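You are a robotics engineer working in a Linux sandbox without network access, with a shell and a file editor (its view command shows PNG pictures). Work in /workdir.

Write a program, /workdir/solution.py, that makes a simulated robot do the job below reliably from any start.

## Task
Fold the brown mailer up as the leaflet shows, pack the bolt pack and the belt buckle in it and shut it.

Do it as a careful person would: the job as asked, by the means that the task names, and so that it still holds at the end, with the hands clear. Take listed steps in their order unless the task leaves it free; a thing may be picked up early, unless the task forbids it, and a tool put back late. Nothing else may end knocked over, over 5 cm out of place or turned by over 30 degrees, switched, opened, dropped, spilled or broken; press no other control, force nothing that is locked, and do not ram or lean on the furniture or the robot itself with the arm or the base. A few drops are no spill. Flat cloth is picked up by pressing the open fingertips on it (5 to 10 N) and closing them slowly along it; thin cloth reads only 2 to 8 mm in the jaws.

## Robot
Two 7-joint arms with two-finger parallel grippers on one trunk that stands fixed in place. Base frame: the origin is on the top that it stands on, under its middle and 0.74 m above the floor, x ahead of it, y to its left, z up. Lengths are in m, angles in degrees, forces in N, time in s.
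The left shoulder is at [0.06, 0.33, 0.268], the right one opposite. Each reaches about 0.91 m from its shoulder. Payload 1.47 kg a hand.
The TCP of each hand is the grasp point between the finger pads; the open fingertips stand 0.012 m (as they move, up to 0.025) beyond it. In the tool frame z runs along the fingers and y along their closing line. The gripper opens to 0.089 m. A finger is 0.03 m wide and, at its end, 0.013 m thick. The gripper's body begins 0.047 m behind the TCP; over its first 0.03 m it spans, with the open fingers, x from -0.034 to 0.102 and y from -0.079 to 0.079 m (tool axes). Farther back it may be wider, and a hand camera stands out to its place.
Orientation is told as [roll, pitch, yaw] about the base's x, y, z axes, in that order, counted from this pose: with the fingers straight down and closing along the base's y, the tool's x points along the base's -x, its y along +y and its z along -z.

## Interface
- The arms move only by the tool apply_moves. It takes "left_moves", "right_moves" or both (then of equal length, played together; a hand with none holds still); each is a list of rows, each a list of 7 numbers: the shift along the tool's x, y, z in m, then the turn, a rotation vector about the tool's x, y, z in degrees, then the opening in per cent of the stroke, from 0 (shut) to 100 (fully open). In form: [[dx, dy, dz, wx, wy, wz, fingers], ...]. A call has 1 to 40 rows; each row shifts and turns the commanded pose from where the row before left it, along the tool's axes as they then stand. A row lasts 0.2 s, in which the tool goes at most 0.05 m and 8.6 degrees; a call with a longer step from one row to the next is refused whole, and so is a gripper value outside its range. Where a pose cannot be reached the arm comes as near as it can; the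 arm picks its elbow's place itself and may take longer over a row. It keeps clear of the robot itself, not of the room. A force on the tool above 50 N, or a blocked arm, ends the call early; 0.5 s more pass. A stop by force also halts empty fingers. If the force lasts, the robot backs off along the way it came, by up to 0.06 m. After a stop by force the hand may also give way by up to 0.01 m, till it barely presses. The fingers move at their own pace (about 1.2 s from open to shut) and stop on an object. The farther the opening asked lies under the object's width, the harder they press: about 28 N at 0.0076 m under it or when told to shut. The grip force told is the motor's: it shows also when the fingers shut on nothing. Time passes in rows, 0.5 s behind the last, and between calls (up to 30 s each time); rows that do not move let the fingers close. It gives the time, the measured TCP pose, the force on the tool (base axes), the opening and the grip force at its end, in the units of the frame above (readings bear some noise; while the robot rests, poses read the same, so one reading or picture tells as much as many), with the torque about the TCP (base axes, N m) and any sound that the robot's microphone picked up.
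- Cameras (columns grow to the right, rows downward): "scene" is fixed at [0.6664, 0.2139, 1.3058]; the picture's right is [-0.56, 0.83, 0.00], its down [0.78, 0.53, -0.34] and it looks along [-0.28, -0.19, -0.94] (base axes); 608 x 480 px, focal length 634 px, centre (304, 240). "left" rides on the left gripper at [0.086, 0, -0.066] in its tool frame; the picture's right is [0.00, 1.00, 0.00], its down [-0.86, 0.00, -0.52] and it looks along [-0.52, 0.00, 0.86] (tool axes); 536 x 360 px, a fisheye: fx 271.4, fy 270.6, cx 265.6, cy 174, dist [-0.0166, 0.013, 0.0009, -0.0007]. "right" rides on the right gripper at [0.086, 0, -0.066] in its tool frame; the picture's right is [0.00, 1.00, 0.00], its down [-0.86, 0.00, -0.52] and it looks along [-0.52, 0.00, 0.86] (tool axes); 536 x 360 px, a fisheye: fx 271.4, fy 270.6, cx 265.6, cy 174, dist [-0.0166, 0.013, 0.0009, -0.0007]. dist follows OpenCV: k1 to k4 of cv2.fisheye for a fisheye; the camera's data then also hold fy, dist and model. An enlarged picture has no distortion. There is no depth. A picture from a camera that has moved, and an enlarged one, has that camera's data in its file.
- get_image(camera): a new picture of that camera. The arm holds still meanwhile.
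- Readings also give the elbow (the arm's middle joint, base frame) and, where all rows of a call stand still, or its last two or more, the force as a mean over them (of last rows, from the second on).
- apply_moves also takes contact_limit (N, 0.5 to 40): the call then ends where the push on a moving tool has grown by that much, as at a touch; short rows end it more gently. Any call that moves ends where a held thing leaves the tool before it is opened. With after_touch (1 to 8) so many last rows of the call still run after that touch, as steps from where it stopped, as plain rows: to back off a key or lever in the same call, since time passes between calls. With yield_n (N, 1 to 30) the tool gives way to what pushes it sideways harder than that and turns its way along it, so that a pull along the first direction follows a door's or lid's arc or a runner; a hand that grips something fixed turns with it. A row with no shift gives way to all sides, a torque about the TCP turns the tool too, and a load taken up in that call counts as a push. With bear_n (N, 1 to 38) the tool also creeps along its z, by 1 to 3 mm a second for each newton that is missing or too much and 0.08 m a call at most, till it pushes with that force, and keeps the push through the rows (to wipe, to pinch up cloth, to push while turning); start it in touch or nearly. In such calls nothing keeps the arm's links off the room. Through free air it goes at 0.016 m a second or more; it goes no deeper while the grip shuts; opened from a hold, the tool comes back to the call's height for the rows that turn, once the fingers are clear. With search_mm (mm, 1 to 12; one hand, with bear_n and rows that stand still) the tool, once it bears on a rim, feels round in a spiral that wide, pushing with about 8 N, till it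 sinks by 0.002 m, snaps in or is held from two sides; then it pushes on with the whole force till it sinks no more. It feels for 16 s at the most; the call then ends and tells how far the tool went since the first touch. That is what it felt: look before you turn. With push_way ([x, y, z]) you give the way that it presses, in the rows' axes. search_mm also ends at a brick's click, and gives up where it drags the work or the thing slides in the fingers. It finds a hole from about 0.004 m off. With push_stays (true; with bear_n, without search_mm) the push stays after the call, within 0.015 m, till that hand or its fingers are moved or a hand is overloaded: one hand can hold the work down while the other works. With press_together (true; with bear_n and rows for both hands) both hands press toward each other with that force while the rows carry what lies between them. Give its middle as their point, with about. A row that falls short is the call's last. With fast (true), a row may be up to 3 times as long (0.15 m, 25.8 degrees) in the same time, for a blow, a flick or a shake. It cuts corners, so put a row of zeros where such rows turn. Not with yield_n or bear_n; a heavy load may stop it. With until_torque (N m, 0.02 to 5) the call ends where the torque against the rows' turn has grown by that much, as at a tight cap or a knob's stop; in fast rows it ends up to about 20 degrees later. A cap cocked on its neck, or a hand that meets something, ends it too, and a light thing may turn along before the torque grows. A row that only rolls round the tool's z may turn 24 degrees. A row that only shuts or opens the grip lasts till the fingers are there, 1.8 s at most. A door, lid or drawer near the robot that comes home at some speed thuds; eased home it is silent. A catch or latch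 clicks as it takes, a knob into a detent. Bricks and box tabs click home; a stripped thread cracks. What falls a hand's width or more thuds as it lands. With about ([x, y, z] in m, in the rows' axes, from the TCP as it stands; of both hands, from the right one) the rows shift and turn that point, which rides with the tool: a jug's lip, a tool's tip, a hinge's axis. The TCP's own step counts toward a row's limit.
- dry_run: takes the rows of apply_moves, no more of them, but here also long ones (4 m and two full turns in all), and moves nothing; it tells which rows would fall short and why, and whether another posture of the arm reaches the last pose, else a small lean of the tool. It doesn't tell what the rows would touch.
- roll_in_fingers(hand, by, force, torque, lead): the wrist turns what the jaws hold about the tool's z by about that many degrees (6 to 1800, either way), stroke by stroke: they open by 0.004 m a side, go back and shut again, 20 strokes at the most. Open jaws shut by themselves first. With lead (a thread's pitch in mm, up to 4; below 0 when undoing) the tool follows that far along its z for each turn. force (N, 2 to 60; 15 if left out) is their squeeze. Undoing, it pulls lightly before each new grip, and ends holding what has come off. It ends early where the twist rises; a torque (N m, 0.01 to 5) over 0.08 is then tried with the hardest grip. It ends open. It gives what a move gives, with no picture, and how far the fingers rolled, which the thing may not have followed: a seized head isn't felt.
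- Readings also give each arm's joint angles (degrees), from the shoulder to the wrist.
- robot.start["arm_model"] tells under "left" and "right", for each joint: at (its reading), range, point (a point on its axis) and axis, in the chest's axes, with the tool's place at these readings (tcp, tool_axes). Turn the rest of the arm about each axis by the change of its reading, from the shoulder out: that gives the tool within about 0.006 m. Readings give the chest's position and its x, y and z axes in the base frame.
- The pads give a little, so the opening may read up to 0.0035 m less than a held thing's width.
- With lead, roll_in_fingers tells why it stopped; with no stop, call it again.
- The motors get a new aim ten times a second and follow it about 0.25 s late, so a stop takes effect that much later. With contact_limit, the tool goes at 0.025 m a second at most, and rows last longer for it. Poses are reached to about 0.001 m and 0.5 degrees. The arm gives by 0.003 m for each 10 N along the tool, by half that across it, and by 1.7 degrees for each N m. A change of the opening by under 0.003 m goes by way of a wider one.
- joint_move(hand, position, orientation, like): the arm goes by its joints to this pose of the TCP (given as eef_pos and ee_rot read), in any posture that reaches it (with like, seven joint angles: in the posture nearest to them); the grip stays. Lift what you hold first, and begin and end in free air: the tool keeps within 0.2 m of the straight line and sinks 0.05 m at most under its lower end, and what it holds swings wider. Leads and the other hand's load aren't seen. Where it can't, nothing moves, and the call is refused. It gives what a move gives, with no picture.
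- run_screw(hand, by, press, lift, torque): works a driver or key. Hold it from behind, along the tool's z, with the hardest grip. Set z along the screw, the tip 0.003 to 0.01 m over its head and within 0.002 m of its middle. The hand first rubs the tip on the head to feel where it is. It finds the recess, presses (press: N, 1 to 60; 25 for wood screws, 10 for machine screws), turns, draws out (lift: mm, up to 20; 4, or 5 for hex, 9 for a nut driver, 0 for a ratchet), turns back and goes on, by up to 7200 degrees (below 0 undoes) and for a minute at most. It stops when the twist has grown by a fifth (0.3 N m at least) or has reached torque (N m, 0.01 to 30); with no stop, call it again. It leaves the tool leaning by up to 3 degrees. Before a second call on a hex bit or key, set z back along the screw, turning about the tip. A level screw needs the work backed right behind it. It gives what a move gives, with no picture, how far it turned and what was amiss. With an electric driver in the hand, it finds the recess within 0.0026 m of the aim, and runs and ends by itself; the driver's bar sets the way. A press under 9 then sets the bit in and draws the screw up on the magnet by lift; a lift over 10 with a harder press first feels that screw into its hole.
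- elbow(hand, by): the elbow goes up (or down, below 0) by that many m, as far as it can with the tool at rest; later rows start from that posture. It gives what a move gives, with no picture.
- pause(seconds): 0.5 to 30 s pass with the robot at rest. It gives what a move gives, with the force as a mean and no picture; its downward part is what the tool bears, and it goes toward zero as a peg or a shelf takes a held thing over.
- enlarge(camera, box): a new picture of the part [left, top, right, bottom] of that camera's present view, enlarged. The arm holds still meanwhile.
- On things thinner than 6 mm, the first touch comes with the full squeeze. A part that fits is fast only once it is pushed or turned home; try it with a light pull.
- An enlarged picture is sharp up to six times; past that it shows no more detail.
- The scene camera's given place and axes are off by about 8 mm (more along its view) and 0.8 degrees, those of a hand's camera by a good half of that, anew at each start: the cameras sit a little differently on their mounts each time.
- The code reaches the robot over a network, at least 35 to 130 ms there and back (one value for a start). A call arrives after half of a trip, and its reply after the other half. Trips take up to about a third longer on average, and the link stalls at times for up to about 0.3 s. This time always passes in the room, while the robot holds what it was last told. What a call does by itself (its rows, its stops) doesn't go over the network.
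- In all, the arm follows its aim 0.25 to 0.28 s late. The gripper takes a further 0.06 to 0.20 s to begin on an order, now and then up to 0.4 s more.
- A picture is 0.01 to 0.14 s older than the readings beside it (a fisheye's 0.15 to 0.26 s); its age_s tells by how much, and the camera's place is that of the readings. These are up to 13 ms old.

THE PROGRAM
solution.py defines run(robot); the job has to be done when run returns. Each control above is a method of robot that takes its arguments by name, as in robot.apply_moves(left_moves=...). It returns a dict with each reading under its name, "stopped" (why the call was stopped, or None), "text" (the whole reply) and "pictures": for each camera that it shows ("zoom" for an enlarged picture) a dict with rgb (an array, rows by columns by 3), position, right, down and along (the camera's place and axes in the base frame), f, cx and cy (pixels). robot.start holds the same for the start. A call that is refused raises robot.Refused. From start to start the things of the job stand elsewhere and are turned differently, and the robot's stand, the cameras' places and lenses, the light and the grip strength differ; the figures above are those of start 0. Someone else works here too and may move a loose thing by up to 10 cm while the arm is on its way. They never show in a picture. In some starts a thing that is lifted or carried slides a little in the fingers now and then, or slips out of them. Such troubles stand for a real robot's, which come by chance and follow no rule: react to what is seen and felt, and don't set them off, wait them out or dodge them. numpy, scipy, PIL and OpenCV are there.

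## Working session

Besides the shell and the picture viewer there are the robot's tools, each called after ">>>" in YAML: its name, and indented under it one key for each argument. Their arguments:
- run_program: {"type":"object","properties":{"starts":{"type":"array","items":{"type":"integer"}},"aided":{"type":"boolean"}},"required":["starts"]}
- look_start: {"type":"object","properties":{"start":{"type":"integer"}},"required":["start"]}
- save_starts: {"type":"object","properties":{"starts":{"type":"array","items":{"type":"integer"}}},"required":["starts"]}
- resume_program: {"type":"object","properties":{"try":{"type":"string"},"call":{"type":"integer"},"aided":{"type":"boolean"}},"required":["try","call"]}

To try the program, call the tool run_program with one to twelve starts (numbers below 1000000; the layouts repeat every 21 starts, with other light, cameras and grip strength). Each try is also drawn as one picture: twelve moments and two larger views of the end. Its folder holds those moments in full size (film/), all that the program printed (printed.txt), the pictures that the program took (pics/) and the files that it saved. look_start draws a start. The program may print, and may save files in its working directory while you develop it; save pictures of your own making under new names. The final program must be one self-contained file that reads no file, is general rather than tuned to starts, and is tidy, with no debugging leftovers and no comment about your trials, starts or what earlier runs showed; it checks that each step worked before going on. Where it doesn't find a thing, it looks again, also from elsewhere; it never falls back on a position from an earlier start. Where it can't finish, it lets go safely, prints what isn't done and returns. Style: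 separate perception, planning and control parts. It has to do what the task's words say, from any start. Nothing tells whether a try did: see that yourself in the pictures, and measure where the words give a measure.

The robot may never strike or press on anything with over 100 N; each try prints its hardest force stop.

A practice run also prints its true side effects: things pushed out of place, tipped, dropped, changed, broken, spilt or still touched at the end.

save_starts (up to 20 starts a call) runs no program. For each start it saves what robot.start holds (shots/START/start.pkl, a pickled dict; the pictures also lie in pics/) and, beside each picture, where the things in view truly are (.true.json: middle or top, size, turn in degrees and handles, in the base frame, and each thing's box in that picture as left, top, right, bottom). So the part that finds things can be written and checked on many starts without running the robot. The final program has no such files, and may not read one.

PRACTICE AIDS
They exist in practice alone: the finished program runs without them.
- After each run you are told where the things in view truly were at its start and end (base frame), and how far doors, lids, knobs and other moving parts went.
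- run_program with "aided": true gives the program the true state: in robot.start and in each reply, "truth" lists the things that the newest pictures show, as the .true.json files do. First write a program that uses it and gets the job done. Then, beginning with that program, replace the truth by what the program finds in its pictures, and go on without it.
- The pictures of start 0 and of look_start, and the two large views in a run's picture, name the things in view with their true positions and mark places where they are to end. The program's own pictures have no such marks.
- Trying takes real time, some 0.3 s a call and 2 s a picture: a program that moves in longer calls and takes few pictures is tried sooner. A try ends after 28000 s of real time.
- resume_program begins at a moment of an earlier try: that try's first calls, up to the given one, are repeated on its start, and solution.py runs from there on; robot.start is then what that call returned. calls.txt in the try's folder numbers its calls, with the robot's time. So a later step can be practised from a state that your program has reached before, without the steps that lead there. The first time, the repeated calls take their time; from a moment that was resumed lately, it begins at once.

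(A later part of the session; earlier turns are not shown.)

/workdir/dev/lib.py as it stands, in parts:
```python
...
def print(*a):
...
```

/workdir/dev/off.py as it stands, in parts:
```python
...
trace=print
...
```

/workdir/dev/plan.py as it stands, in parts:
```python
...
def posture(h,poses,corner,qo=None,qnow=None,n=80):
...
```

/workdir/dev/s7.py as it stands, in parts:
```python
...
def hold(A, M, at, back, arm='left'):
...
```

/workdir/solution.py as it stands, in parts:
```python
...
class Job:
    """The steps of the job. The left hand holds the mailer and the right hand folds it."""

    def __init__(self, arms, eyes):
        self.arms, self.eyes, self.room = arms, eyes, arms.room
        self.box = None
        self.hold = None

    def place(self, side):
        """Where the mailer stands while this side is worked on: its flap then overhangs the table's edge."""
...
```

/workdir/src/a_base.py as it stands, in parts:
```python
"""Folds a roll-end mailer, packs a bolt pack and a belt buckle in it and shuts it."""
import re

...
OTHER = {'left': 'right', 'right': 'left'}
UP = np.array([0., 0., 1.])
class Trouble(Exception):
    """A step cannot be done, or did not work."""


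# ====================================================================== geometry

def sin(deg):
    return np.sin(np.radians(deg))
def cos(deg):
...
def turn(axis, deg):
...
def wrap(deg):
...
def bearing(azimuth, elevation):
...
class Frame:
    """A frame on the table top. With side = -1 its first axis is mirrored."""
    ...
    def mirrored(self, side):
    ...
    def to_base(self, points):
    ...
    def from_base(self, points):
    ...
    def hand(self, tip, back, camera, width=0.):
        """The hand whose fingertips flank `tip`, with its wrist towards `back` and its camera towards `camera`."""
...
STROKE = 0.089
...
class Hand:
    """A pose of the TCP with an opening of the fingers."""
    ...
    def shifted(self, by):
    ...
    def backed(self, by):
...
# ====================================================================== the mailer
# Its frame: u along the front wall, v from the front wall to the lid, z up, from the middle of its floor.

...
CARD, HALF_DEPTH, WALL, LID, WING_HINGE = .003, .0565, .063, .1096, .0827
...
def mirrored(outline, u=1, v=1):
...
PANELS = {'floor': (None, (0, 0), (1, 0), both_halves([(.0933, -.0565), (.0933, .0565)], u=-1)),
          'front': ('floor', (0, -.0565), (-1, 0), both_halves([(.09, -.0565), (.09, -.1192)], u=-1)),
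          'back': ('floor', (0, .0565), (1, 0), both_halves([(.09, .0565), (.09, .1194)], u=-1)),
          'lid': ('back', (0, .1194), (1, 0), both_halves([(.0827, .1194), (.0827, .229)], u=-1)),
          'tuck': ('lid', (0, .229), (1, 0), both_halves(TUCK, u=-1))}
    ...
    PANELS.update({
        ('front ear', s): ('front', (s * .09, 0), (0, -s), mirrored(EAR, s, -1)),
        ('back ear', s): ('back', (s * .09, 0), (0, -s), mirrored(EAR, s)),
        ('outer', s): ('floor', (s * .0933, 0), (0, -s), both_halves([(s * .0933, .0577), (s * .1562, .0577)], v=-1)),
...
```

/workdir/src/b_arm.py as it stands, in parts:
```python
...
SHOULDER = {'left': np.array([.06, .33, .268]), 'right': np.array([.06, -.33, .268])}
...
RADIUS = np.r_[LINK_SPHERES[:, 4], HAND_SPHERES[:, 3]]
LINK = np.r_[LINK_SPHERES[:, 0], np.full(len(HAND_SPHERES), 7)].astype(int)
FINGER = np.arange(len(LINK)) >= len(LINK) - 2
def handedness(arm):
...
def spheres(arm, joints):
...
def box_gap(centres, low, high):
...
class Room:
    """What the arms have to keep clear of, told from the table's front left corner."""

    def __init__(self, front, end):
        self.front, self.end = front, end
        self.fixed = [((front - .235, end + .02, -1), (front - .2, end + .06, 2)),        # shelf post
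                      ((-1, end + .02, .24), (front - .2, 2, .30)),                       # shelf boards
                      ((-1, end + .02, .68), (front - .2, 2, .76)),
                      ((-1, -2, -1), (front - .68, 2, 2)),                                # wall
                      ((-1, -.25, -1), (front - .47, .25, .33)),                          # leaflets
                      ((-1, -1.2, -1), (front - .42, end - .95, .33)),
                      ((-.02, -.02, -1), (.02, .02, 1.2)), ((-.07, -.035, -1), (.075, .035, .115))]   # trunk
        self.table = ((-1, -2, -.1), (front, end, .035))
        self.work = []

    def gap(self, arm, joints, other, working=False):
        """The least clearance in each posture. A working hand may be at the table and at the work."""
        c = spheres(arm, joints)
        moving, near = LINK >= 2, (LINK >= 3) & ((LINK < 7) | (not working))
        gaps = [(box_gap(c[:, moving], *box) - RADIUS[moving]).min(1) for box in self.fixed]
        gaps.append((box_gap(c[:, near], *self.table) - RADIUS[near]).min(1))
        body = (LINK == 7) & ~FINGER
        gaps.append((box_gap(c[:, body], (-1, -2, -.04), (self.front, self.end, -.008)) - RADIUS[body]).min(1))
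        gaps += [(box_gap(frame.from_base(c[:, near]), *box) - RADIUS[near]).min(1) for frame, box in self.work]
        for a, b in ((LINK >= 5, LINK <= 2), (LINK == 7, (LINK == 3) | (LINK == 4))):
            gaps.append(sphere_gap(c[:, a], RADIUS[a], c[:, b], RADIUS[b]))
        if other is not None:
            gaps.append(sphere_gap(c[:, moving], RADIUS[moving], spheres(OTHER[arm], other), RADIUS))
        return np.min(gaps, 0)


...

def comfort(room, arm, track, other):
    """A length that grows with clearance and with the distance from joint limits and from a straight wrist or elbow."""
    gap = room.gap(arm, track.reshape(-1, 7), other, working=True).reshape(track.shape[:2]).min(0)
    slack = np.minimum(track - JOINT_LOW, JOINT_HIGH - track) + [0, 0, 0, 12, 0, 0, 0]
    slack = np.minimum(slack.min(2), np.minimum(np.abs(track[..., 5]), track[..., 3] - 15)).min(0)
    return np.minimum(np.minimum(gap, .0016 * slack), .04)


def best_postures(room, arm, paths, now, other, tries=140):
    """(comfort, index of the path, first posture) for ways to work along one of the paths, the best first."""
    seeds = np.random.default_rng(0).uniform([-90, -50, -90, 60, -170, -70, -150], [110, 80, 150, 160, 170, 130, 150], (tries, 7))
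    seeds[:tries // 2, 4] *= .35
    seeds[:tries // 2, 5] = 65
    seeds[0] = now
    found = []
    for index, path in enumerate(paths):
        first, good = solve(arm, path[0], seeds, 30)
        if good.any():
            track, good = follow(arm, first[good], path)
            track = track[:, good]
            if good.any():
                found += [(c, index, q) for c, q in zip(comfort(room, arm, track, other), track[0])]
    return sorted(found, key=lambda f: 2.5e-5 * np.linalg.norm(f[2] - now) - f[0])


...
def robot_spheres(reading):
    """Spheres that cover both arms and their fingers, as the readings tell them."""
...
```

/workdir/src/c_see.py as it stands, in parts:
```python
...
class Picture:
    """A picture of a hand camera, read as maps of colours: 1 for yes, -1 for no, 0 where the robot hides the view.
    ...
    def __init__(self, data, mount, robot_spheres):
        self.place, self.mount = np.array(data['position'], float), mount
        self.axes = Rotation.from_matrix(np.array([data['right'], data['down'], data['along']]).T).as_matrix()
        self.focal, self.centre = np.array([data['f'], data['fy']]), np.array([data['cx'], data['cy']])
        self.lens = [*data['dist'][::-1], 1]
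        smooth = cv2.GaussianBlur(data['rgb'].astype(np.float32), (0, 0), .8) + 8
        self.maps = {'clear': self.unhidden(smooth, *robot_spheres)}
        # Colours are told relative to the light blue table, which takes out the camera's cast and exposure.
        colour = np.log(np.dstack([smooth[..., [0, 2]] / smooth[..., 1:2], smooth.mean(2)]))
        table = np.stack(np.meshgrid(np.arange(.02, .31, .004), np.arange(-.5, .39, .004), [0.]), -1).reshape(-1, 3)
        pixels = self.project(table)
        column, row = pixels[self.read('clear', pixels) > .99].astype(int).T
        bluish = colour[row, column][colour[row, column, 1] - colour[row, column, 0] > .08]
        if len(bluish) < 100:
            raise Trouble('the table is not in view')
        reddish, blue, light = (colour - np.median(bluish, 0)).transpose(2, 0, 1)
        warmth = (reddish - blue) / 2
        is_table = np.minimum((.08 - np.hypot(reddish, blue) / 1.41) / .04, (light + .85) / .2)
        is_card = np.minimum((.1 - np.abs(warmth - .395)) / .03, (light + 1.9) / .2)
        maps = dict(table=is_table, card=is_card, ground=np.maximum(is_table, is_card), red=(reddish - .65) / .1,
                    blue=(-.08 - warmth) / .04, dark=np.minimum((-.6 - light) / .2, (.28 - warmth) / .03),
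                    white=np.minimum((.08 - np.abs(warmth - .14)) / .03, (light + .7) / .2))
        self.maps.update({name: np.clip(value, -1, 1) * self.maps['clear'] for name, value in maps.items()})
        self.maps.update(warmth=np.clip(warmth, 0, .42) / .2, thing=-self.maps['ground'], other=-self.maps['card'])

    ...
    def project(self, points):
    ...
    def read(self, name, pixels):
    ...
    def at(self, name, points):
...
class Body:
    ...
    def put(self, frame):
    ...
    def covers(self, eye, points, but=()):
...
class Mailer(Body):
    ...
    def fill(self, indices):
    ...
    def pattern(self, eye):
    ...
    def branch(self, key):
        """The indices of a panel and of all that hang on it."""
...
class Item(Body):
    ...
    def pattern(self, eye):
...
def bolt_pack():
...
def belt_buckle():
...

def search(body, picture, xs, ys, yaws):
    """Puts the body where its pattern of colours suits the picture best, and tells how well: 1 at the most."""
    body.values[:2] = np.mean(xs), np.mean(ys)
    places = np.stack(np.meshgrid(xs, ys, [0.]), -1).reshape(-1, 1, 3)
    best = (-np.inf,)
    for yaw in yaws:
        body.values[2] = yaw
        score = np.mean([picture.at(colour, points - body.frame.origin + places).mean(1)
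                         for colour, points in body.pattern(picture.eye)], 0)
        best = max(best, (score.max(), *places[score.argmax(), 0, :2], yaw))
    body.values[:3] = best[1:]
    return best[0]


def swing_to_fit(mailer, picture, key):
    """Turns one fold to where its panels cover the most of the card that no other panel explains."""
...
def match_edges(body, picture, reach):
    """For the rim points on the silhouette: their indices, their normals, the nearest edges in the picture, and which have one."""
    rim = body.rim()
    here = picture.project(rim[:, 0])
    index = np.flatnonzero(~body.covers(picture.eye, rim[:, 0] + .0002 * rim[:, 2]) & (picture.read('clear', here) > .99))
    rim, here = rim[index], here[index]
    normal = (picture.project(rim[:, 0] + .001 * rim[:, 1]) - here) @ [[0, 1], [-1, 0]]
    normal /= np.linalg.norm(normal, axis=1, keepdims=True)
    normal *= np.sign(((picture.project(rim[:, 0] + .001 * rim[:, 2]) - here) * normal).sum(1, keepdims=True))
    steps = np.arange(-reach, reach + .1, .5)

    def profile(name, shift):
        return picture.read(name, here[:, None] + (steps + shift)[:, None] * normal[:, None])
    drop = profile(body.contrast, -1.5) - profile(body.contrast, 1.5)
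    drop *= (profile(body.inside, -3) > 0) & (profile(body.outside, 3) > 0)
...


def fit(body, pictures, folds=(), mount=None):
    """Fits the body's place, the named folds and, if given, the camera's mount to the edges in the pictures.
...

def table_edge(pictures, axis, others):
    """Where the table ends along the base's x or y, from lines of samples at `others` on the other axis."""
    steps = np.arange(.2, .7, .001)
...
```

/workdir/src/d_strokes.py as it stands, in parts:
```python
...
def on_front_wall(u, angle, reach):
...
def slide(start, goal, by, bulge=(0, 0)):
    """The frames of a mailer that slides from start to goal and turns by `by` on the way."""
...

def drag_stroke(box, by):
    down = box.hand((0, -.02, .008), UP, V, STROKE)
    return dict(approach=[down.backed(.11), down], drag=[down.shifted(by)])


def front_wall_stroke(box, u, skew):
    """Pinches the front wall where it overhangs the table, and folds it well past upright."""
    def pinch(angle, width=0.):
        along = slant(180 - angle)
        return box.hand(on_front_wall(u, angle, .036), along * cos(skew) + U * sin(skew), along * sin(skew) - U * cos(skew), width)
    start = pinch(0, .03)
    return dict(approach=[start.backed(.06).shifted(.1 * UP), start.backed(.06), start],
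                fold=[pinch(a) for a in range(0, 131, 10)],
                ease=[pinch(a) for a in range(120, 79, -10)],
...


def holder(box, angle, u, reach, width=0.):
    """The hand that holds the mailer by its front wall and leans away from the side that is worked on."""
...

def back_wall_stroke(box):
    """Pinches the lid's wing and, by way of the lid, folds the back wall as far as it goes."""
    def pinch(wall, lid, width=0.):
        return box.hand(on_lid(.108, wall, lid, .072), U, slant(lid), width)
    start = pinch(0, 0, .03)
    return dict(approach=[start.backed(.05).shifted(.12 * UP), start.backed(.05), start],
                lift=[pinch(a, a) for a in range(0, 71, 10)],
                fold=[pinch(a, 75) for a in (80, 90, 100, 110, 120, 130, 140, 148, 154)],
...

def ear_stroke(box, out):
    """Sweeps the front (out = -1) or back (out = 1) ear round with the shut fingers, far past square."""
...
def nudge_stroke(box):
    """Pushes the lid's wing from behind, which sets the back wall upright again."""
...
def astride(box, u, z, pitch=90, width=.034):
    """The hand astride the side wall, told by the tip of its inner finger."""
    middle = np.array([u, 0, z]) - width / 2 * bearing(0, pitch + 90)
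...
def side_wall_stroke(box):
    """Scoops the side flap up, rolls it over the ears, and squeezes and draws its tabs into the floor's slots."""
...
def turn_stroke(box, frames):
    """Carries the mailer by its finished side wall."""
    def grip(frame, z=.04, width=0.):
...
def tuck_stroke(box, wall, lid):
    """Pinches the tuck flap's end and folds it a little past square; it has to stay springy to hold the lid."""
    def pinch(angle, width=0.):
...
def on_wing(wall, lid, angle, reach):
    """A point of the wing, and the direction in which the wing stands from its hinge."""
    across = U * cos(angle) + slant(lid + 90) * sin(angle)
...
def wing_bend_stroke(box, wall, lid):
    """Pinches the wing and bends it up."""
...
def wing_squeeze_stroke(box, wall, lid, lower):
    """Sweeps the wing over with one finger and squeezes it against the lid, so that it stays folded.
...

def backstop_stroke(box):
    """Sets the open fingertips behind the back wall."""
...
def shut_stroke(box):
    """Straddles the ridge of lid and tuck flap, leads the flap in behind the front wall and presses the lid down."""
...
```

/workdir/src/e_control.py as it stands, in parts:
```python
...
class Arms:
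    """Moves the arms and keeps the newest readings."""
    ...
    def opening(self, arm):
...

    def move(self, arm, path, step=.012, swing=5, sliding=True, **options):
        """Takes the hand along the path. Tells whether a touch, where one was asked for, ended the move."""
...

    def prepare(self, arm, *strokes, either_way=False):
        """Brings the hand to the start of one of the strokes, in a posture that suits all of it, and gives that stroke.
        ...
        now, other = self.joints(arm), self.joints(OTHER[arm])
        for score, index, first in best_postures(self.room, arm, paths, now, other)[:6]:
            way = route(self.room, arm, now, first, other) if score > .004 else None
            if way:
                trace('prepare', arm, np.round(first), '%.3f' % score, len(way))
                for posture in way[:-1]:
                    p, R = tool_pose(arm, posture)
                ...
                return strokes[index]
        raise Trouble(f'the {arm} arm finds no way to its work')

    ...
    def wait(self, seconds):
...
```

```bash
cd /workdir && cp -r src dev/src_v1 && python - <<'E'
import re
def sub(f,a,b,n=1):
    s=open(f).read(); assert s.count(a)>=1,(f,a); open(f,'w').write(s.replace(a,b) if n==0 else s.replace(a,b,n))
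# base
sub('src/a_base.py','''    """A step cannot be done, or did not work."""
''','''    """A step cannot be done, or did not work."""


class NoWay(Trouble):
    """Trouble that is known before anything has moved."""
''')
# room levels
sub('src/b_arm.py','''    def gap(self, arm, joints, other, working=False):
        """The least clearance in each posture. A working hand may be at the table and at the work."""
        c = spheres(arm, joints)
        moving, near = LINK >= 2, (LINK >= 3) & ((LINK < 7) | (not working))
        gaps = [(box_gap(c[:, moving], *box) - RADIUS[moving]).min(1) for box in self.fixed]
        gaps.append((box_gap(c[:, near], *self.table) - RADIUS[near]).min(1))
        body = (LINK == 7) & ~FINGER
        gaps.append((box_gap(c[:, body], (-1, -2, -.04), (self.front, self.end, -.008)) - RADIUS[body]).min(1))
        gaps += [(box_gap(frame.from_base(c[:, near]), *box) - RADIUS[near]).min(1) for frame, box in self.work]
''','''    def gap(self, arm, joints, other, at=()):
        """The least clearance in each posture. The hand may be close to what `at` names: 'table' or 'work'."""
        c = spheres(arm, joints)
        moving, body = LINK >= 2, (LINK == 7) & ~FINGER
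        low, near = ((LINK >= 3) & ((LINK < 7) | (name not in at)) for name in ('table', 'work'))
        gaps = [(box_gap(c[:, moving], *box) - RADIUS[moving]).min(1) for box in self.fixed]
        gaps.append((box_gap(c[:, low], *self.table) - RADIUS[low]).min(1))
        gaps.append((box_gap(c[:, body], (-1, -2, -.04), (self.front, self.end, -.008)) - RADIUS[body]).min(1))
        gaps += [(box_gap(frame.from_base(c[:, near]), *box) - RADIUS[near]).min(1) for frame, box in self.work]
''')
sub('src/b_arm.py','def comfort(room, arm, track, other):','def comfort(room, arm, track, other, at):')
sub('src/b_arm.py','other, working=True)','other, at)')
sub('src/b_arm.py','def best_postures(room, arm, paths, now, other, tries=140):',"def best_postures(room, arm, paths, now, other, at=('table', 'work'), tries=140):")
sub('src/b_arm.py','comfort(room, arm, track, other), track[0])','comfort(room, arm, track, other, at), track[0])')
sub('src/b_arm.py','''    def __init__(self, front, end):
        self.front, self.end = front, end
''','''    def __init__(self, front=.37, end=.45):
        self.front, self.end = front, end
''')
# perception tweaks
sub('src/c_see.py','''def search(body, picture, xs, ys, yaws):
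    """Puts the body where its pattern of colours suits the picture best''','''def search(body, pictures, xs, ys, yaws):
    """Puts the body where its pattern of colours suits the pictures best''')
sub('src/c_see.py','for colour, points in body.pattern(picture.eye)], 0)','for picture in pictures for colour, points in body.pattern(picture.eye)], 0)')
sub('src/c_see.py','''    rim = body.rim()
    here = picture.project(rim[:, 0])
    index = np.flatnonzero(~body.covers(picture.eye, rim[:, 0] + .0002 * rim[:, 2]) & (picture.read('clear', here) > .99))
    rim, here = rim[index], here[index]
    normal = (picture.project(rim[:, 0] + .001 * rim[:, 1]) - here) @ [[0, 1], [-1, 0]]
    normal /= np.linalg.norm(normal, axis=1, keepdims=True)
    normal *= np.sign(((picture.project(rim[:, 0] + .001 * rim[:, 2]) - here) * normal).sum(1, keepdims=True))
''','''    point, along, out = body.rim().transpose(1, 0, 2)
    index = np.flatnonzero(~body.covers(picture.eye, point + .0002 * out) & (picture.at('clear', point) > .99))
    aside = np.cross(along[index], point[index] - picture.eye)
    aside *= np.sign((aside * out[index]).sum(1, keepdims=True)) / np.linalg.norm(aside, axis=1, keepdims=True)
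    wide = ~body.covers(picture.eye, point[index] + .006 * aside)
    index, aside = index[wide], aside[wide]
    here = picture.project(point[index])
    normal = (picture.project(point[index] + .001 * along[index]) - here) @ [[0, 1], [-1, 0]]
    normal *= np.sign(((picture.project(point[index] + .001 * aside) - here) * normal).sum(1, keepdims=True))
    normal /= np.linalg.norm(normal, axis=1, keepdims=True) + 1e-12
''')
sub('src/c_see.py',"raise Trouble('the table is not in view')","raise NoWay('the table is not in view')")
sub('src/c_see.py','''def table_edge(''','''def around(middle, span, step):
    return middle + np.linspace(-span, span, 2 * round(span / step) + 1)


def locate_mailer(mailer, picture, folds):
    """Finds the mailer near where it is expected, with the named folds at any angle. Tells whether it has."""
    expected = mailer.values.copy()
    loose = [key for key in PANELS if key in folds or mailer[key] not in (0, 90)]
    for span in (0, .13):
        if span:
            search(mailer, [picture], around(expected[0], span, .013), around(expected[1], span, .013), around(expected[2], 48, 6))
        fit(mailer, [picture], loose)
        for key in folds:
            swing_to_fit(mailer, picture, key)
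        if fit(mailer, [picture], loose) > .6:
            return True
        mailer.values[:] = expected
    return False


def locate_item(item, picture, middle, span, box):
    """Finds the item within `span` of `middle`, on the table or in the box. Tells whether it has."""
    expected = item.values.copy()
    score = search(item, [picture], around(middle[0], span, .007), around(middle[1], span, .007), range(0, 360, 12))
    item.level = CARD * bool((np.abs(box.from_base(item.frame.origin)[:2]) < (.09, HALF_DEPTH)).all())
    if score > .35 and fit(item, [picture]) > .55:
        return True
    item.values[:] = expected
    return False


def table_edge(''')
# strokes
sub('src/d_strokes.py','''def drag_stroke(box, by):
    down = box.hand((0, -.02, .008), UP, V, STROKE)
    return dict(approach=[down.backed(.11), down], drag=[down.shifted(by)])


def front_wall_stroke(box, u, skew):
    """Pinches the front wall where it overhangs the table, and folds it well past upright."""
''','''def work_place(room, side, shift):
    """Where the mailer stands while this side is worked on: its flap then overhangs the table's edge."""
    if side > 0:
        return Frame(min(.29, room.front - .06), shift - .07, -60)
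    return Frame(room.front - .092, shift - .085, 147)


def way_round(room, box, items):
    """The shift of the work places and the bulge of the slide to the first, such that the card keeps clear of the items."""
    outline = np.array([(*point, 0) for panel in PANELS.values() for a, b in zip(panel[3], panel[3][1:])
                        for point in np.linspace(a, b, 5)])
    low = outline[(np.abs(outline[:, 1]) < .12) & (outline[:, 0] < 0)]

    def merit(shift, bulge):
        first = work_place(room, 1, shift)
        swept = [frame.to_base(outline) for frame in slide(box, first, -((box.yaw - first.yaw) % 360), bulge)[3:]]
        swept = np.concatenate(swept + [work_place(room, -1, shift).to_base(low)])
        gap = min(np.linalg.norm(swept - item.frame.origin, axis=1).min() - item.size[0] / 2 for item in items)
        return min(gap, .025) - .2 * shift - .02 * np.linalg.norm(np.subtract(bulge, (.06, -.02)))
    return max(((shift, (x, y)) for shift in (0, .02, .04, .06) for x in (.03, .06) for y in (-.05, -.02, .01)), key=lambda w: merit(*w))


def view_stroke(target, azimuth, elevation, distance, roll, width):
    """Sets the hand's camera off from the target by that bearing and distance, with the target clear of the fingers."""
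    R = Frame(0, 0, 0).hand((0, 0, 0), bearing(azimuth, elevation + 17), bearing(azimuth, elevation - 73)).R
    R = turn(bearing(azimuth, elevation), roll) @ R
    return dict(view=[Hand(target + distance * bearing(azimuth, elevation) - R @ (.086, 0, -.066), R, width)])


def drag_stroke(x, y, by):
    """Sets the open fingertips on the flat blank and draws it towards the table's front edge."""
    down = Frame(x, y, 90).hand((0, 0, .009), UP, V, STROKE)
    return dict(approach=[down.backed(.11), down], drag=[down.shifted((by, 0, 0))])


def front_wall_stroke(box, u, skew, angle):
    """Pinches the front wall where it overhangs the table, and folds it from `angle` to well past upright."""
''')
sub('src/d_strokes.py','''    start = pinch(0, .03)
    return dict(approach=[start.backed(.06).shifted(.1 * UP), start.backed(.06), start],
                fold=[pinch(a) for a in range(0, 131, 10)],''','''    start = pinch(angle, .03)
    return dict(approach=[start.backed(.06).shifted(.1 * UP), start.backed(.06), start],
                fold=[pinch(a) for a in np.linspace(angle, 130, 14)],''')
sub('src/d_strokes.py','def back_wall_stroke(box):','def back_wall_stroke(box, wall, lid):')
sub('src/d_strokes.py','''    start = pinch(0, 0, .03)
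    return dict(approach=[start.backed(.05).shifted(.12 * UP), start.backed(.05), start],
                lift=[pinch(a, a) for a in range(0, 71, 10)],''','''    start = pinch(wall, lid, .03)
    return dict(approach=[start.backed(.05).shifted(.12 * UP), start.backed(.05), start],
                lift=[pinch(*angles) for angles in np.linspace((wall, lid), (70, 70), 8)],''')
s=open('src/d_strokes.py').read()
s=s.replace('''def backstop_stroke(box):''','''def item_stroke(item, frame, level, lean, way):
    """Comes down on an item that lies at `frame`. The wrist leans along its length; `way` is the end that the camera is at."""
    height = level + .35 * item.size[2] + .012 * abs(sin(lean))
    down = frame.hand((item.grip - .006 * sin(lean), 0, height), bearing(0, 90 - lean), way * bearing(0, -lean), item.size[1])
    above = down.backed(.1)
    return dict(approach=[above, down.backed(.03)], down=[down], up=[down.shifted(.03 * UP), above.shifted(.04 * UP)])


def opened(stroke, width, *names):
    """The stroke with that opening in the named paths, and shut in the others."""
    return {name: [hand.opened(width * (name in names)) for hand in path] for name, path in stroke.items()}


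def free_spots(room, box, item, others):
    """Places on the table where the item can lie in easy reach, the nearest first."""
    spots = np.array([(x, y, 0) for x in np.arange(room.front - .065, .13, -.02) for y in np.arange(room.end - .88, room.end - .06, .02)])
    good = box_gap(box.from_base(spots), (-.1, -.06, -1), (.1, .2, 1)) > .09
    for centre, radius in [(SHOULDER[arm], .245) for arm in OTHER] + [((0, 0), .17)] + [(o.values, .14) for o in others]:
        good &= np.linalg.norm(spots[:, :2] - centre[:2], axis=1) > radius
    return sorted(spots[good], key=lambda spot: np.linalg.norm(spot - item.frame.origin))


def backstop_stroke(box):''')
open('src/d_strokes.py','w').write(s)
# control
sub('src/e_control.py','sliding=True, **options','sliding=False, **options')
sub('src/e_control.py','''    def prepare(self, arm, *strokes, either_way=False):''','''    def prepare(self, arm, *strokes, either_way=False, at=('table', 'work'), margin=.004):''')
sub('src/e_control.py','paths, now, other)[:6]','paths, now, other, at)[:6]')
sub('src/e_control.py','if score > .004 else None','if score > margin else None')
sub('src/e_control.py',"raise Trouble(f'the {arm} arm finds no way to its work')","raise NoWay(f'the {arm} arm finds no way to its work')")
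sub('src/e_control.py','''                trace('prepare', arm, np.round(first), '%.3f' % score, len(way))
''','')
E
cat >> src/e_control.py <<'E'

    def feel(self, arm, what, low, high):
        """Checks by the opening that the shut fingers hold what they should."""
        if not low < self.opening(arm) < high:
            raise Trouble(f'the {arm} hand has not got {what}')

    def withdraw(self, arm):
        """Opens the fingers and draws the hand back out of the work."""
        try:
            self.grip(arm, min(STROKE, max(self.opening(arm) + .012, .035)))
            self.move(arm, [self.aim[arm].backed(.08)], step=.008, sliding=True)
        except (Trouble, self.robot.Refused) as trouble:
            print(trouble)


class Eyes:
    """Takes the hands' cameras to where they see things."""

    def __init__(self, arms):
        self.arms, self.mounts = arms, {arm: np.zeros(6) for arm in OTHER}

    def picture(self, arm):
        self.arms.wait(.5)
        data = self.arms.robot.get_image(camera=arm)['pictures'][arm]
        return Picture(data, self.mounts[arm], robot_spheres(self.arms.reply))

    def pictures(self, arm, target, bearings, distance, rolls=(0, 180, 90, -90)):
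        """Pictures of the target, from each of the bearings that the arm can reach."""
        for azimuth, elevation in bearings:
            views = [view_stroke(np.array(target), azimuth, elevation, distance, roll, self.arms.aim[arm].width) for roll in rolls]
            try:
                self.arms.prepare(arm, *views, at=(), margin=.015)
                yield self.picture(arm)
            except NoWay:
                continue

    def calibrate(self, arm, mailer):
        """Finds the flat blank, and from three views of it how the camera truly sits on the hand. Gives the pictures."""
        towards = handedness(arm)
        bearings = [(towards * a, e) for a, e in ((0, 73), (-100, 73), (100, 73), (-50, 62), (-140, 65), (50, 62), (-75, 52), (-20, 52))]
        for shift in (0, -.06, .06):
            pictures = list(islice(self.pictures(arm, (.22, shift, 0), bearings, .38, rolls=(0,)), 3))
            self.mounts[arm][:] = 0
            if len(pictures) > 1:
                search(mailer, pictures, np.arange(.06, .38, .016), np.arange(-.26, .27, .016), range(0, 360, 9))
                if fit(mailer, pictures, mount=self.mounts[arm]) > .6:
                    return pictures
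        raise Trouble('the flat blank is not found')

    def find_mailer(self, mailer, azimuth, folds):
        target = mailer.frame.to_base((0, .03, .02))
        bearings = [(azimuth + a, e) for a, e in ((0, 62), (30, 66), (-30, 66), (0, 48), (70, 70), (-70, 70))]
        if not any(locate_mailer(mailer, picture, folds) for picture in self.pictures('right', target, bearings, .36)):
            raise Trouble('the mailer is not found')

    def find_item(self, item, box, middles):
        """Looks for the item round each of these places, with the arm of that side."""
        for middle in middles:
            arm = 'left' if middle[1] > box.y + .05 else 'right'
            away = np.degrees(np.arctan2(middle[1] - SHOULDER[arm][1], middle[0] - SHOULDER[arm][0]))
            bearings = [(away + a, e) for a, e in ((0, 73), (60, 73), (-60, 73), (0, 55), (90, 55), (-90, 55))]
            for picture in islice(self.pictures(arm, (*middle[:2], 0), bearings, .32), 2):
                if locate_item(item, picture, middle, .16, box):
                    return
        raise Trouble(f'the {item.name} is not found')
E
sed -i 's/^import re$/import re\nfrom itertools import islice/' src/a_base.py
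cat > src/f_job.py <<'E'


# ====================================================================== the job

class Job:
    """The steps of the job. The left hand holds the mailer and the right hand folds it."""

    def __init__(self, robot):
        self.arms = Arms(robot, Room())
        self.eyes = Eyes(self.arms)
        self.mailer, self.items = Mailer(), [bolt_pack(), belt_buckle()]
        self.shift, self.bulge = 0., (0, 0)
        self.side = 0          # the side of the mailer that faces the right arm, once it is at a work place
        self.hold = None       # while the left hand holds the front wall: its pose for an angle of that wall

    @property
    def room(self):
        return self.arms.room

    @property
    def box(self):
        return self.mailer.frame

    def steps(self):
        pack, buckle = self.items
        return [('looking round', self.survey),
                ('folding the front wall', self.raise_front_wall),
                ('folding the back wall', self.raise_back_wall),
                ('folding the first ears', self.fold_ears, 1),
                ('locking the first side wall', self.roll_wall, 1),
                ('turning the mailer round', self.turn_round, 1),
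                ('folding the second ears', self.fold_ears, -1),
                ('locking the second side wall', self.roll_wall, -1),
                ('folding the tuck flap', self.fold_tuck, -1),
                ('folding the first wing', self.fold_wing, -1, False),
                ('turning the mailer back', self.turn_round, -1),
                ('packing the bolt pack', self.pack, pack, .028, 0),
                ('packing the belt buckle', self.pack, buckle, -.031, .002),
                ('folding the second wing', self.fold_wing, 1, True),
                ('shutting the lid', self.shut)]

    # ------------------------------------------------------------------ helpers

    def right(self, stroke, *names, **options):
        for name in names:
            self.arms.move('right', stroke[name], **options)

    def mind(self):
        """Has the arms keep clear of the mailer as it stands now."""
        self.room.work = [(self.box, ((-.145, -.07, -1), (.145, .07, .07)))]
        if self.mailer['back'] > 30 and self.mailer['lid'] < 70:
            lid = self.box.from_base(np.concatenate(self.mailer.fill(self.mailer.branch('lid'))))
            for part in (lid[lid[:, 2] <= np.median(lid[:, 2])], lid[lid[:, 2] >= np.median(lid[:, 2])]):
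                self.room.work.append((self.box, (part.min(0), part.max(0))))

    def look(self, *folds):
        """Sees where the mailer is, and how the named folds stand."""
        self.mind()
        azimuth = self.box.yaw + {1: -20, -1: 200}[self.side] if self.side else -45
        self.eyes.find_mailer(self.mailer, azimuth, folds)
        self.mind()

    def check(self, folds):
        """`folds` gives the angle that each fold should have now and the least that will do."""
        for key, (angle, _) in folds.items():
            self.mailer[key] = angle
        self.look(*folds)
        for key, (_, least) in folds.items():
            if self.mailer[key] < least:
                raise Trouble(f'the {key if isinstance(key, str) else key[0]} panel stands at {self.mailer[key]:.0f} degrees')

    def park(self, arm):
        width = self.arms.aim[arm].width
        self.arms.prepare(arm, *(dict(park=[Frame(0, 0, 0).hand((.45, -handedness(arm) * y, .25), UP, U, width)]) for y in (.36, .28)),
                          either_way=True, at=())

    def take_hold(self, side, u, reach):
        """Has the left hand hold the mailer by its front wall, upright, at the work place for this side."""
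        goal = work_place(self.room, side, self.shift)
        for _ in range(3):
            by = wrap(goal.yaw - self.box.yaw) if self.side else -((self.box.yaw - goal.yaw) % 360)
            there = np.linalg.norm(goal.origin - self.box.origin) < .012 and abs(by) < 5
            if self.hold and there and self.arms.opening('left') > .0015:
                return
            self.let_go()
            frames = [self.box] + ([] if there else slide(self.box, goal, by, (0, 0) if self.side else self.bulge))
            start = holder(self.box.mirrored(side), min(self.mailer['front'], 86), u, reach, .04)
            self.park('right')
            stroke = self.arms.prepare('left', dict(approach=[start.backed(.07), start],
                                                    carry=[holder(f.mirrored(side), 90, u, reach) for f in frames]))
            self.hold = partial(holder, self.box.mirrored(side), u=u, reach=reach)
            try:
                self.arms.move('left', stroke['approach'], step=.015)
                self.arms.grip('left', 0)
                self.arms.feel('left', 'the front wall', .0015, .006)
                self.arms.move('left', stroke['carry'], step=.02)
                self.hold = partial(holder, frames[-1].mirrored(side), u=u, reach=reach)
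                self.mailer.put(frames[-1])
                self.mailer['front'], self.side = 90, side
            except Trouble as trouble:
                print(trouble)
                self.hold = None
                self.arms.withdraw('left')
                self.park('left')
            self.look('front')
        raise Trouble('the mailer does not come to its work place')

    def let_go(self):
        if self.hold:
            hold, self.hold = self.hold, None
            self.arms.move('left', [hold(86), hold(86, width=.035), hold(86, width=.035).backed(.1)], step=.02, sliding=True)
            self.park('left')

    # ------------------------------------------------------------------ steps

    def survey(self):
        """Measures the table and the cameras, and finds the things. The left arm waits till the shelf's place is known."""
        pictures = list(islice(self.eyes.pictures('right', (.2, .22, 0), [(-90, 45), (-110, 45), (-70, 40), (-90, 32)], .52), 1))
        pictures += self.eyes.calibrate('right', self.mailer)
        self.arms.room = Room(table_edge(pictures, 0, np.arange(-.4, .36, .004)), table_edge(pictures, 1, np.arange(.12, .3, .002)))
        self.park('right')
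        self.eyes.calibrate('left', self.mailer)
        self.park('left')
        for item, first in zip(self.items, (-1, 1)):
            self.eyes.find_item(item, self.box, [(.2, first * y) for y in (.31, -.31, 0)])
        self.park('left')

    def overhang(self):
        """Draws the blank forward till a finger can get under its front wall. Gives the place to pinch it at."""
        for _ in range(7):
            self.look('front')
            u = .06 * np.sign(cos(self.box.yaw) or 1)
            missing = self.room.front + .017 - self.box.to_base(on_front_wall(u, 0, .036))[0]
            if missing < 0 or self.mailer['front'] > 25:
                return u
            x = max(.2, self.box.x - .02)
            by = min(1.3 * (missing + .012), self.room.front - .025 - x)
            stroke = self.arms.prepare('right', drag_stroke(x, self.box.y, by), either_way=True)
            self.right(stroke, 'approach', step=.02)
            if self.arms.move('right', [self.arms.aim['right'].shifted(-.012 * UP)], step=.003, contact_limit=2.):
                pressed = self.arms.aim['right'].shifted(-.002 * UP)
                self.arms.move('right', [pressed, pressed.shifted((by, 0, 0))], step=.008)
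                self.mailer.values[0] += .7 * by
            self.arms.move('right', [self.arms.aim['right'].backed(.1)], step=.02)
        raise Trouble('the blank does not follow the fingers')

    def raise_front_wall(self):
        u = self.overhang()
        skews = np.array([0, 15, -15, 30]) + max(55 - self.box.yaw, -55)
        stroke = self.arms.prepare('right', *(front_wall_stroke(self.box, u, skew, self.mailer['front']) for skew in skews))
        self.right(stroke, 'approach')
        self.arms.grip('right', 0)
        self.arms.feel('right', 'the front wall', .0015, .006)
        self.right(stroke, 'fold', 'ease', 'leave')
        self.check({'front': (72, 50)})
        self.shift, self.bulge = way_round(self.room, self.box, self.items)

    def raise_back_wall(self):
        self.take_hold(1, -.05, .028)
        wall, lid = self.mailer['back'], self.mailer['back'] + self.mailer['lid']
        stroke = self.arms.prepare('right', back_wall_stroke(self.box, wall, lid))
        self.right(stroke, 'approach')
        self.arms.grip('right', 0)
        self.arms.feel('right', 'the wing', .0015, .006)
        self.right(stroke, 'lift')
        self.arms.move('left', [self.hold(85), self.hold(80)])
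        self.right(stroke, 'fold')
        self.arms.wait(10)
        self.right(stroke, 'ease', 'leave')
        self.arms.move('left', [self.hold(85), self.hold(90)])
        self.mailer['lid'] = -38
        self.check({'back': (84, 70), 'lid': (-38, -90)})

    def fold_ears(self, side):
        self.take_hold(side, -.05 if side > 0 else -.043, .028)
        box = self.box.mirrored(side)
        for out in (-1, 1):
            stroke = self.arms.prepare('right', ear_stroke(box, out) | (nudge_stroke(box) if out > 0 and side > 0 else {}))
            self.right(stroke, 'approach', 'fold')
            self.arms.wait(10)
            self.right(stroke, *list(stroke)[2:])
        self.check({('front ear', side): (88, 55), ('back ear', side): (88, 55)})

    def roll_wall(self, side):
        stroke = self.arms.prepare('right', side_wall_stroke(self.box.mirrored(side)))
        clicks = self.arms.clicks
        self.right(stroke, 'approach', 'lift', 'bend', sliding=True)
        self.right(stroke, 'crease', step=.005, sliding=True)
        self.arms.wait(4)
        self.right(stroke, 'roll', step=.006, sliding=True)
        for _ in range(3):
            self.right(stroke, 'squeeze', 'draw', step=.002, sliding=True)
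            self.right(stroke, 'release', sliding=True)
            self.right(stroke, 'press', step=.004)
            self.right(stroke, 'leave')
            if self.arms.clicks >= clicks + 2:
                break
            self.right(dict(again=[stroke['roll'][-1].backed(.07), stroke['roll'][-1]]), 'again', step=.006)
        else:
            raise Trouble('the tabs of the side wall have not clicked')
        for name in ('outer', 'top', 'inner', 'front ear', 'back ear'):
            self.mailer[name, side] = 90
        self.look()

    def turn_round(self, side):
        """Turns the mailer by a finished side wall, the lid passing outside, till the other side is at hand."""
        self.let_go()
        self.mailer['front'] = 86
        self.look()
        goal = work_place(self.room, -side, self.shift)
        frames = slide(self.box, goal, -side * ((side * (self.box.yaw - goal.yaw) + 90) % 360 - 90))
        stroke = self.arms.prepare('right', turn_stroke(self.box.mirrored(side), frames), either_way=True)
        self.right(stroke, 'approach')
        self.arms.grip('right', 0)
        self.arms.feel('right', 'the side wall', .006, .014)
        self.right(stroke, 'carry', step=.02, swing=7)
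        self.right(stroke, 'leave')
        self.mailer.put(goal)
        self.side = -side
        self.look()

    def lid_angles(self):
        return self.mailer['back'], self.mailer['back'] + self.mailer['lid']

    def fold_tuck(self, side):
        stroke = self.arms.prepare('right', tuck_stroke(self.box.mirrored(side), *self.lid_angles()))
        self.right(stroke, 'approach')
        self.arms.grip('right', 0)
        self.arms.feel('right', 'the tuck flap', .0015, .006)
        self.right(stroke, 'fold')
        self.arms.wait(3)
        self.right(stroke, 'ease', 'leave')
        self.check({'tuck': (62, 40)})

    def fold_wing(self, side, last):
        """Folds a wing of the lid so that it stays. After the last one, the lid is tipped forwards."""
        self.take_hold(side, -.043, .036 if last else .028)
        box = self.box.mirrored(side)
        if self.mailer['wing', side] < 25:
            stroke = self.arms.prepare('right', wing_bend_stroke(box, *self.lid_angles()))
            self.right(stroke, 'approach')
            self.arms.grip('right', 0)
            self.arms.feel('right', 'the wing', .0015, .006)
            self.right(stroke, 'fold', 'ease', 'leave')
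        stroke = self.arms.prepare('right', wing_squeeze_stroke(box, *self.lid_angles(), last))
        self.right(stroke, 'approach', 'sweep', 'squeeze', sliding=True)
        self.arms.feel('right', 'the wing on the lid', .005, .014)
        if last:
            self.let_go()
            self.right(stroke, 'lower', sliding=True)
            self.mailer['lid'] = 33
        self.arms.wait(10)
        self.right(stroke, 'leave', sliding=True)
        self.check({'lid': (self.mailer['lid'], -90), ('wing', side): (103, 80)})

    def pack(self, item, u, v):
        """Lays the item across the mailer's floor at (u, v). One that lies awkwardly is first set down in easy reach."""
        for _ in range(6):
            self.eyes.find_item(item, self.box, [item.frame.origin, self.box.origin, (.2, -.31), (.2, .31)])
            here, askew = self.box.from_base(item.frame.origin), abs(wrap(2 * (item.frame.yaw - self.box.yaw) + 180)) / 2
            if abs(here[0] - u) < .012 and abs(here[1] - v) < .0555 - item.size[0] / 2 - .003 and askew < 10:
                return
            arm, lean, way = self.pick(item)
            if lean == 0 and (way > 0 or not item.grip):
                self.lay_down(arm, item, [Frame(*self.box.to_base((u, v, 0))[:2], self.box.yaw - 90 * way)], CARD, lean, way)
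            else:
                spots = free_spots(self.room, self.box, item, [other for other in self.items if other is not item])
                self.lay_down(arm, item, (Frame(*spot[:2], yaw) for spot in spots[::3] for yaw in range(0, 360, 60)), 0, lean, way)
            self.park(arm)
            self.look()
        raise Trouble(f'the {item.name} does not come to lie in the mailer')

    def pick(self, item):
        """Picks the item up, upright if it can be. Tells the arm and how the hand has it."""
        arms = sorted(OTHER, key=lambda arm: abs(SHOULDER[arm][1] - item.frame.y))
        upright = [(arm, 0, way) for arm in arms for way in ((1,) if item.grip else (1, -1))]
        leaning = [(arms[0], sign * lean, way) for lean in (0, 25, 40, 55) for sign in (1, -1) for way in (1, -1)]
        width = .056 if item.level else .076
        for arm, lean, way in upright + leaning:
            def stroke():
                return opened(item_stroke(item, item.frame, item.level, lean, way), width, 'approach', 'down')
            try:
                self.park(OTHER[arm])
                self.arms.prepare(arm, stroke(), at=('table', 'work') if item.level else ('table',), margin=.008)
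            except NoWay:
                continue
            seen = item.frame
            if not locate_item(item, self.eyes.picture(arm), seen.origin, .03, self.box) or abs(wrap(item.frame.yaw - seen.yaw)) > 12:
                raise Trouble(f'the {item.name} is no longer where it was')
            self.arms.move(arm, stroke()['approach'], step=.02)
            if self.arms.move(arm, stroke()['down'], step=.005, contact_limit=6.):
                raise Trouble(f'the fingers met something beside the {item.name}')
            self.arms.grip(arm, 0)
            self.arms.feel(arm, f'the {item.name}', item.size[1] - .007, item.size[1] + .004)
            self.arms.move(arm, stroke()['up'], step=.015)
            self.arms.feel(arm, f'the {item.name}', item.size[1] - .007, item.size[1] + .004)
            return arm, lean, way
        raise Trouble(f'the {item.name} is out of reach')

    def lay_down(self, arm, item, frames, level, lean, way):
        for frame in islice(frames, 60):
            stroke = opened(item_stroke(item, frame, level + .001, lean, way), item.size[1] + .008, 'up')
            try:
                self.arms.prepare(arm, stroke, at=('table', 'work') if level else ('table',), margin=.008)
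            except NoWay:
                continue
            self.arms.move(arm, stroke['approach'], step=.005, contact_limit=6.) or self.arms.move(arm, stroke['down'], step=.003, contact_limit=4.)
            self.arms.grip(arm, stroke['up'][0].width)
            self.arms.move(arm, stroke['up'])
            item.put(frame)
            item.level = level
            return
        raise Trouble(f'the {arm} arm finds no place for the {item.name}')

    def shut(self):
        stop = self.arms.prepare('left', backstop_stroke(self.box), either_way=True)
        self.arms.move('left', stop['approach'])
        stroke = self.arms.prepare('right', shut_stroke(self.box), either_way=True)
        self.right(stroke, 'approach')
        self.right(stroke, 'lead', 'press', step=.004, swing=3, sliding=True)
        self.right(stroke, 'leave')
        self.arms.move('left', stop['leave'])
        for key in (('wing', 1), ('wing', -1), 'front', 'back', 'lid'):
            self.mailer[key] = 90
        self.mind()
        self.park('left')
        self.check({'lid': (89, 84), 'tuck': (92, 80)})
        self.park('right')
E
sed -i 's/^from itertools import islice$/from functools import partial\nfrom itertools import islice/' src/a_base.py
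grep -n "gap(" dev/fake.py dev/off.py | cut -c1-80
```

```text
dev/fake.py:120:                q,ok=solve(h,Hand(*s.cmd[h],0),s.q[h],10); s.q[h
dev/off.py:19:        for i,box in enumerate(room.fixed): out['fix%d'%i]=np.wher
dev/off.py:20:        near=(LINK>=3)&(LINK<7); out['table']=np.where(near,box_ga
dev/off.py:21:        out['handtable']=np.where((LINK==7)&~FINGER,box_gap(C,(-1,
dev/off.py:22:        for i,(f,box) in enumerate(room.work): out['work%d'%i]=np.
```

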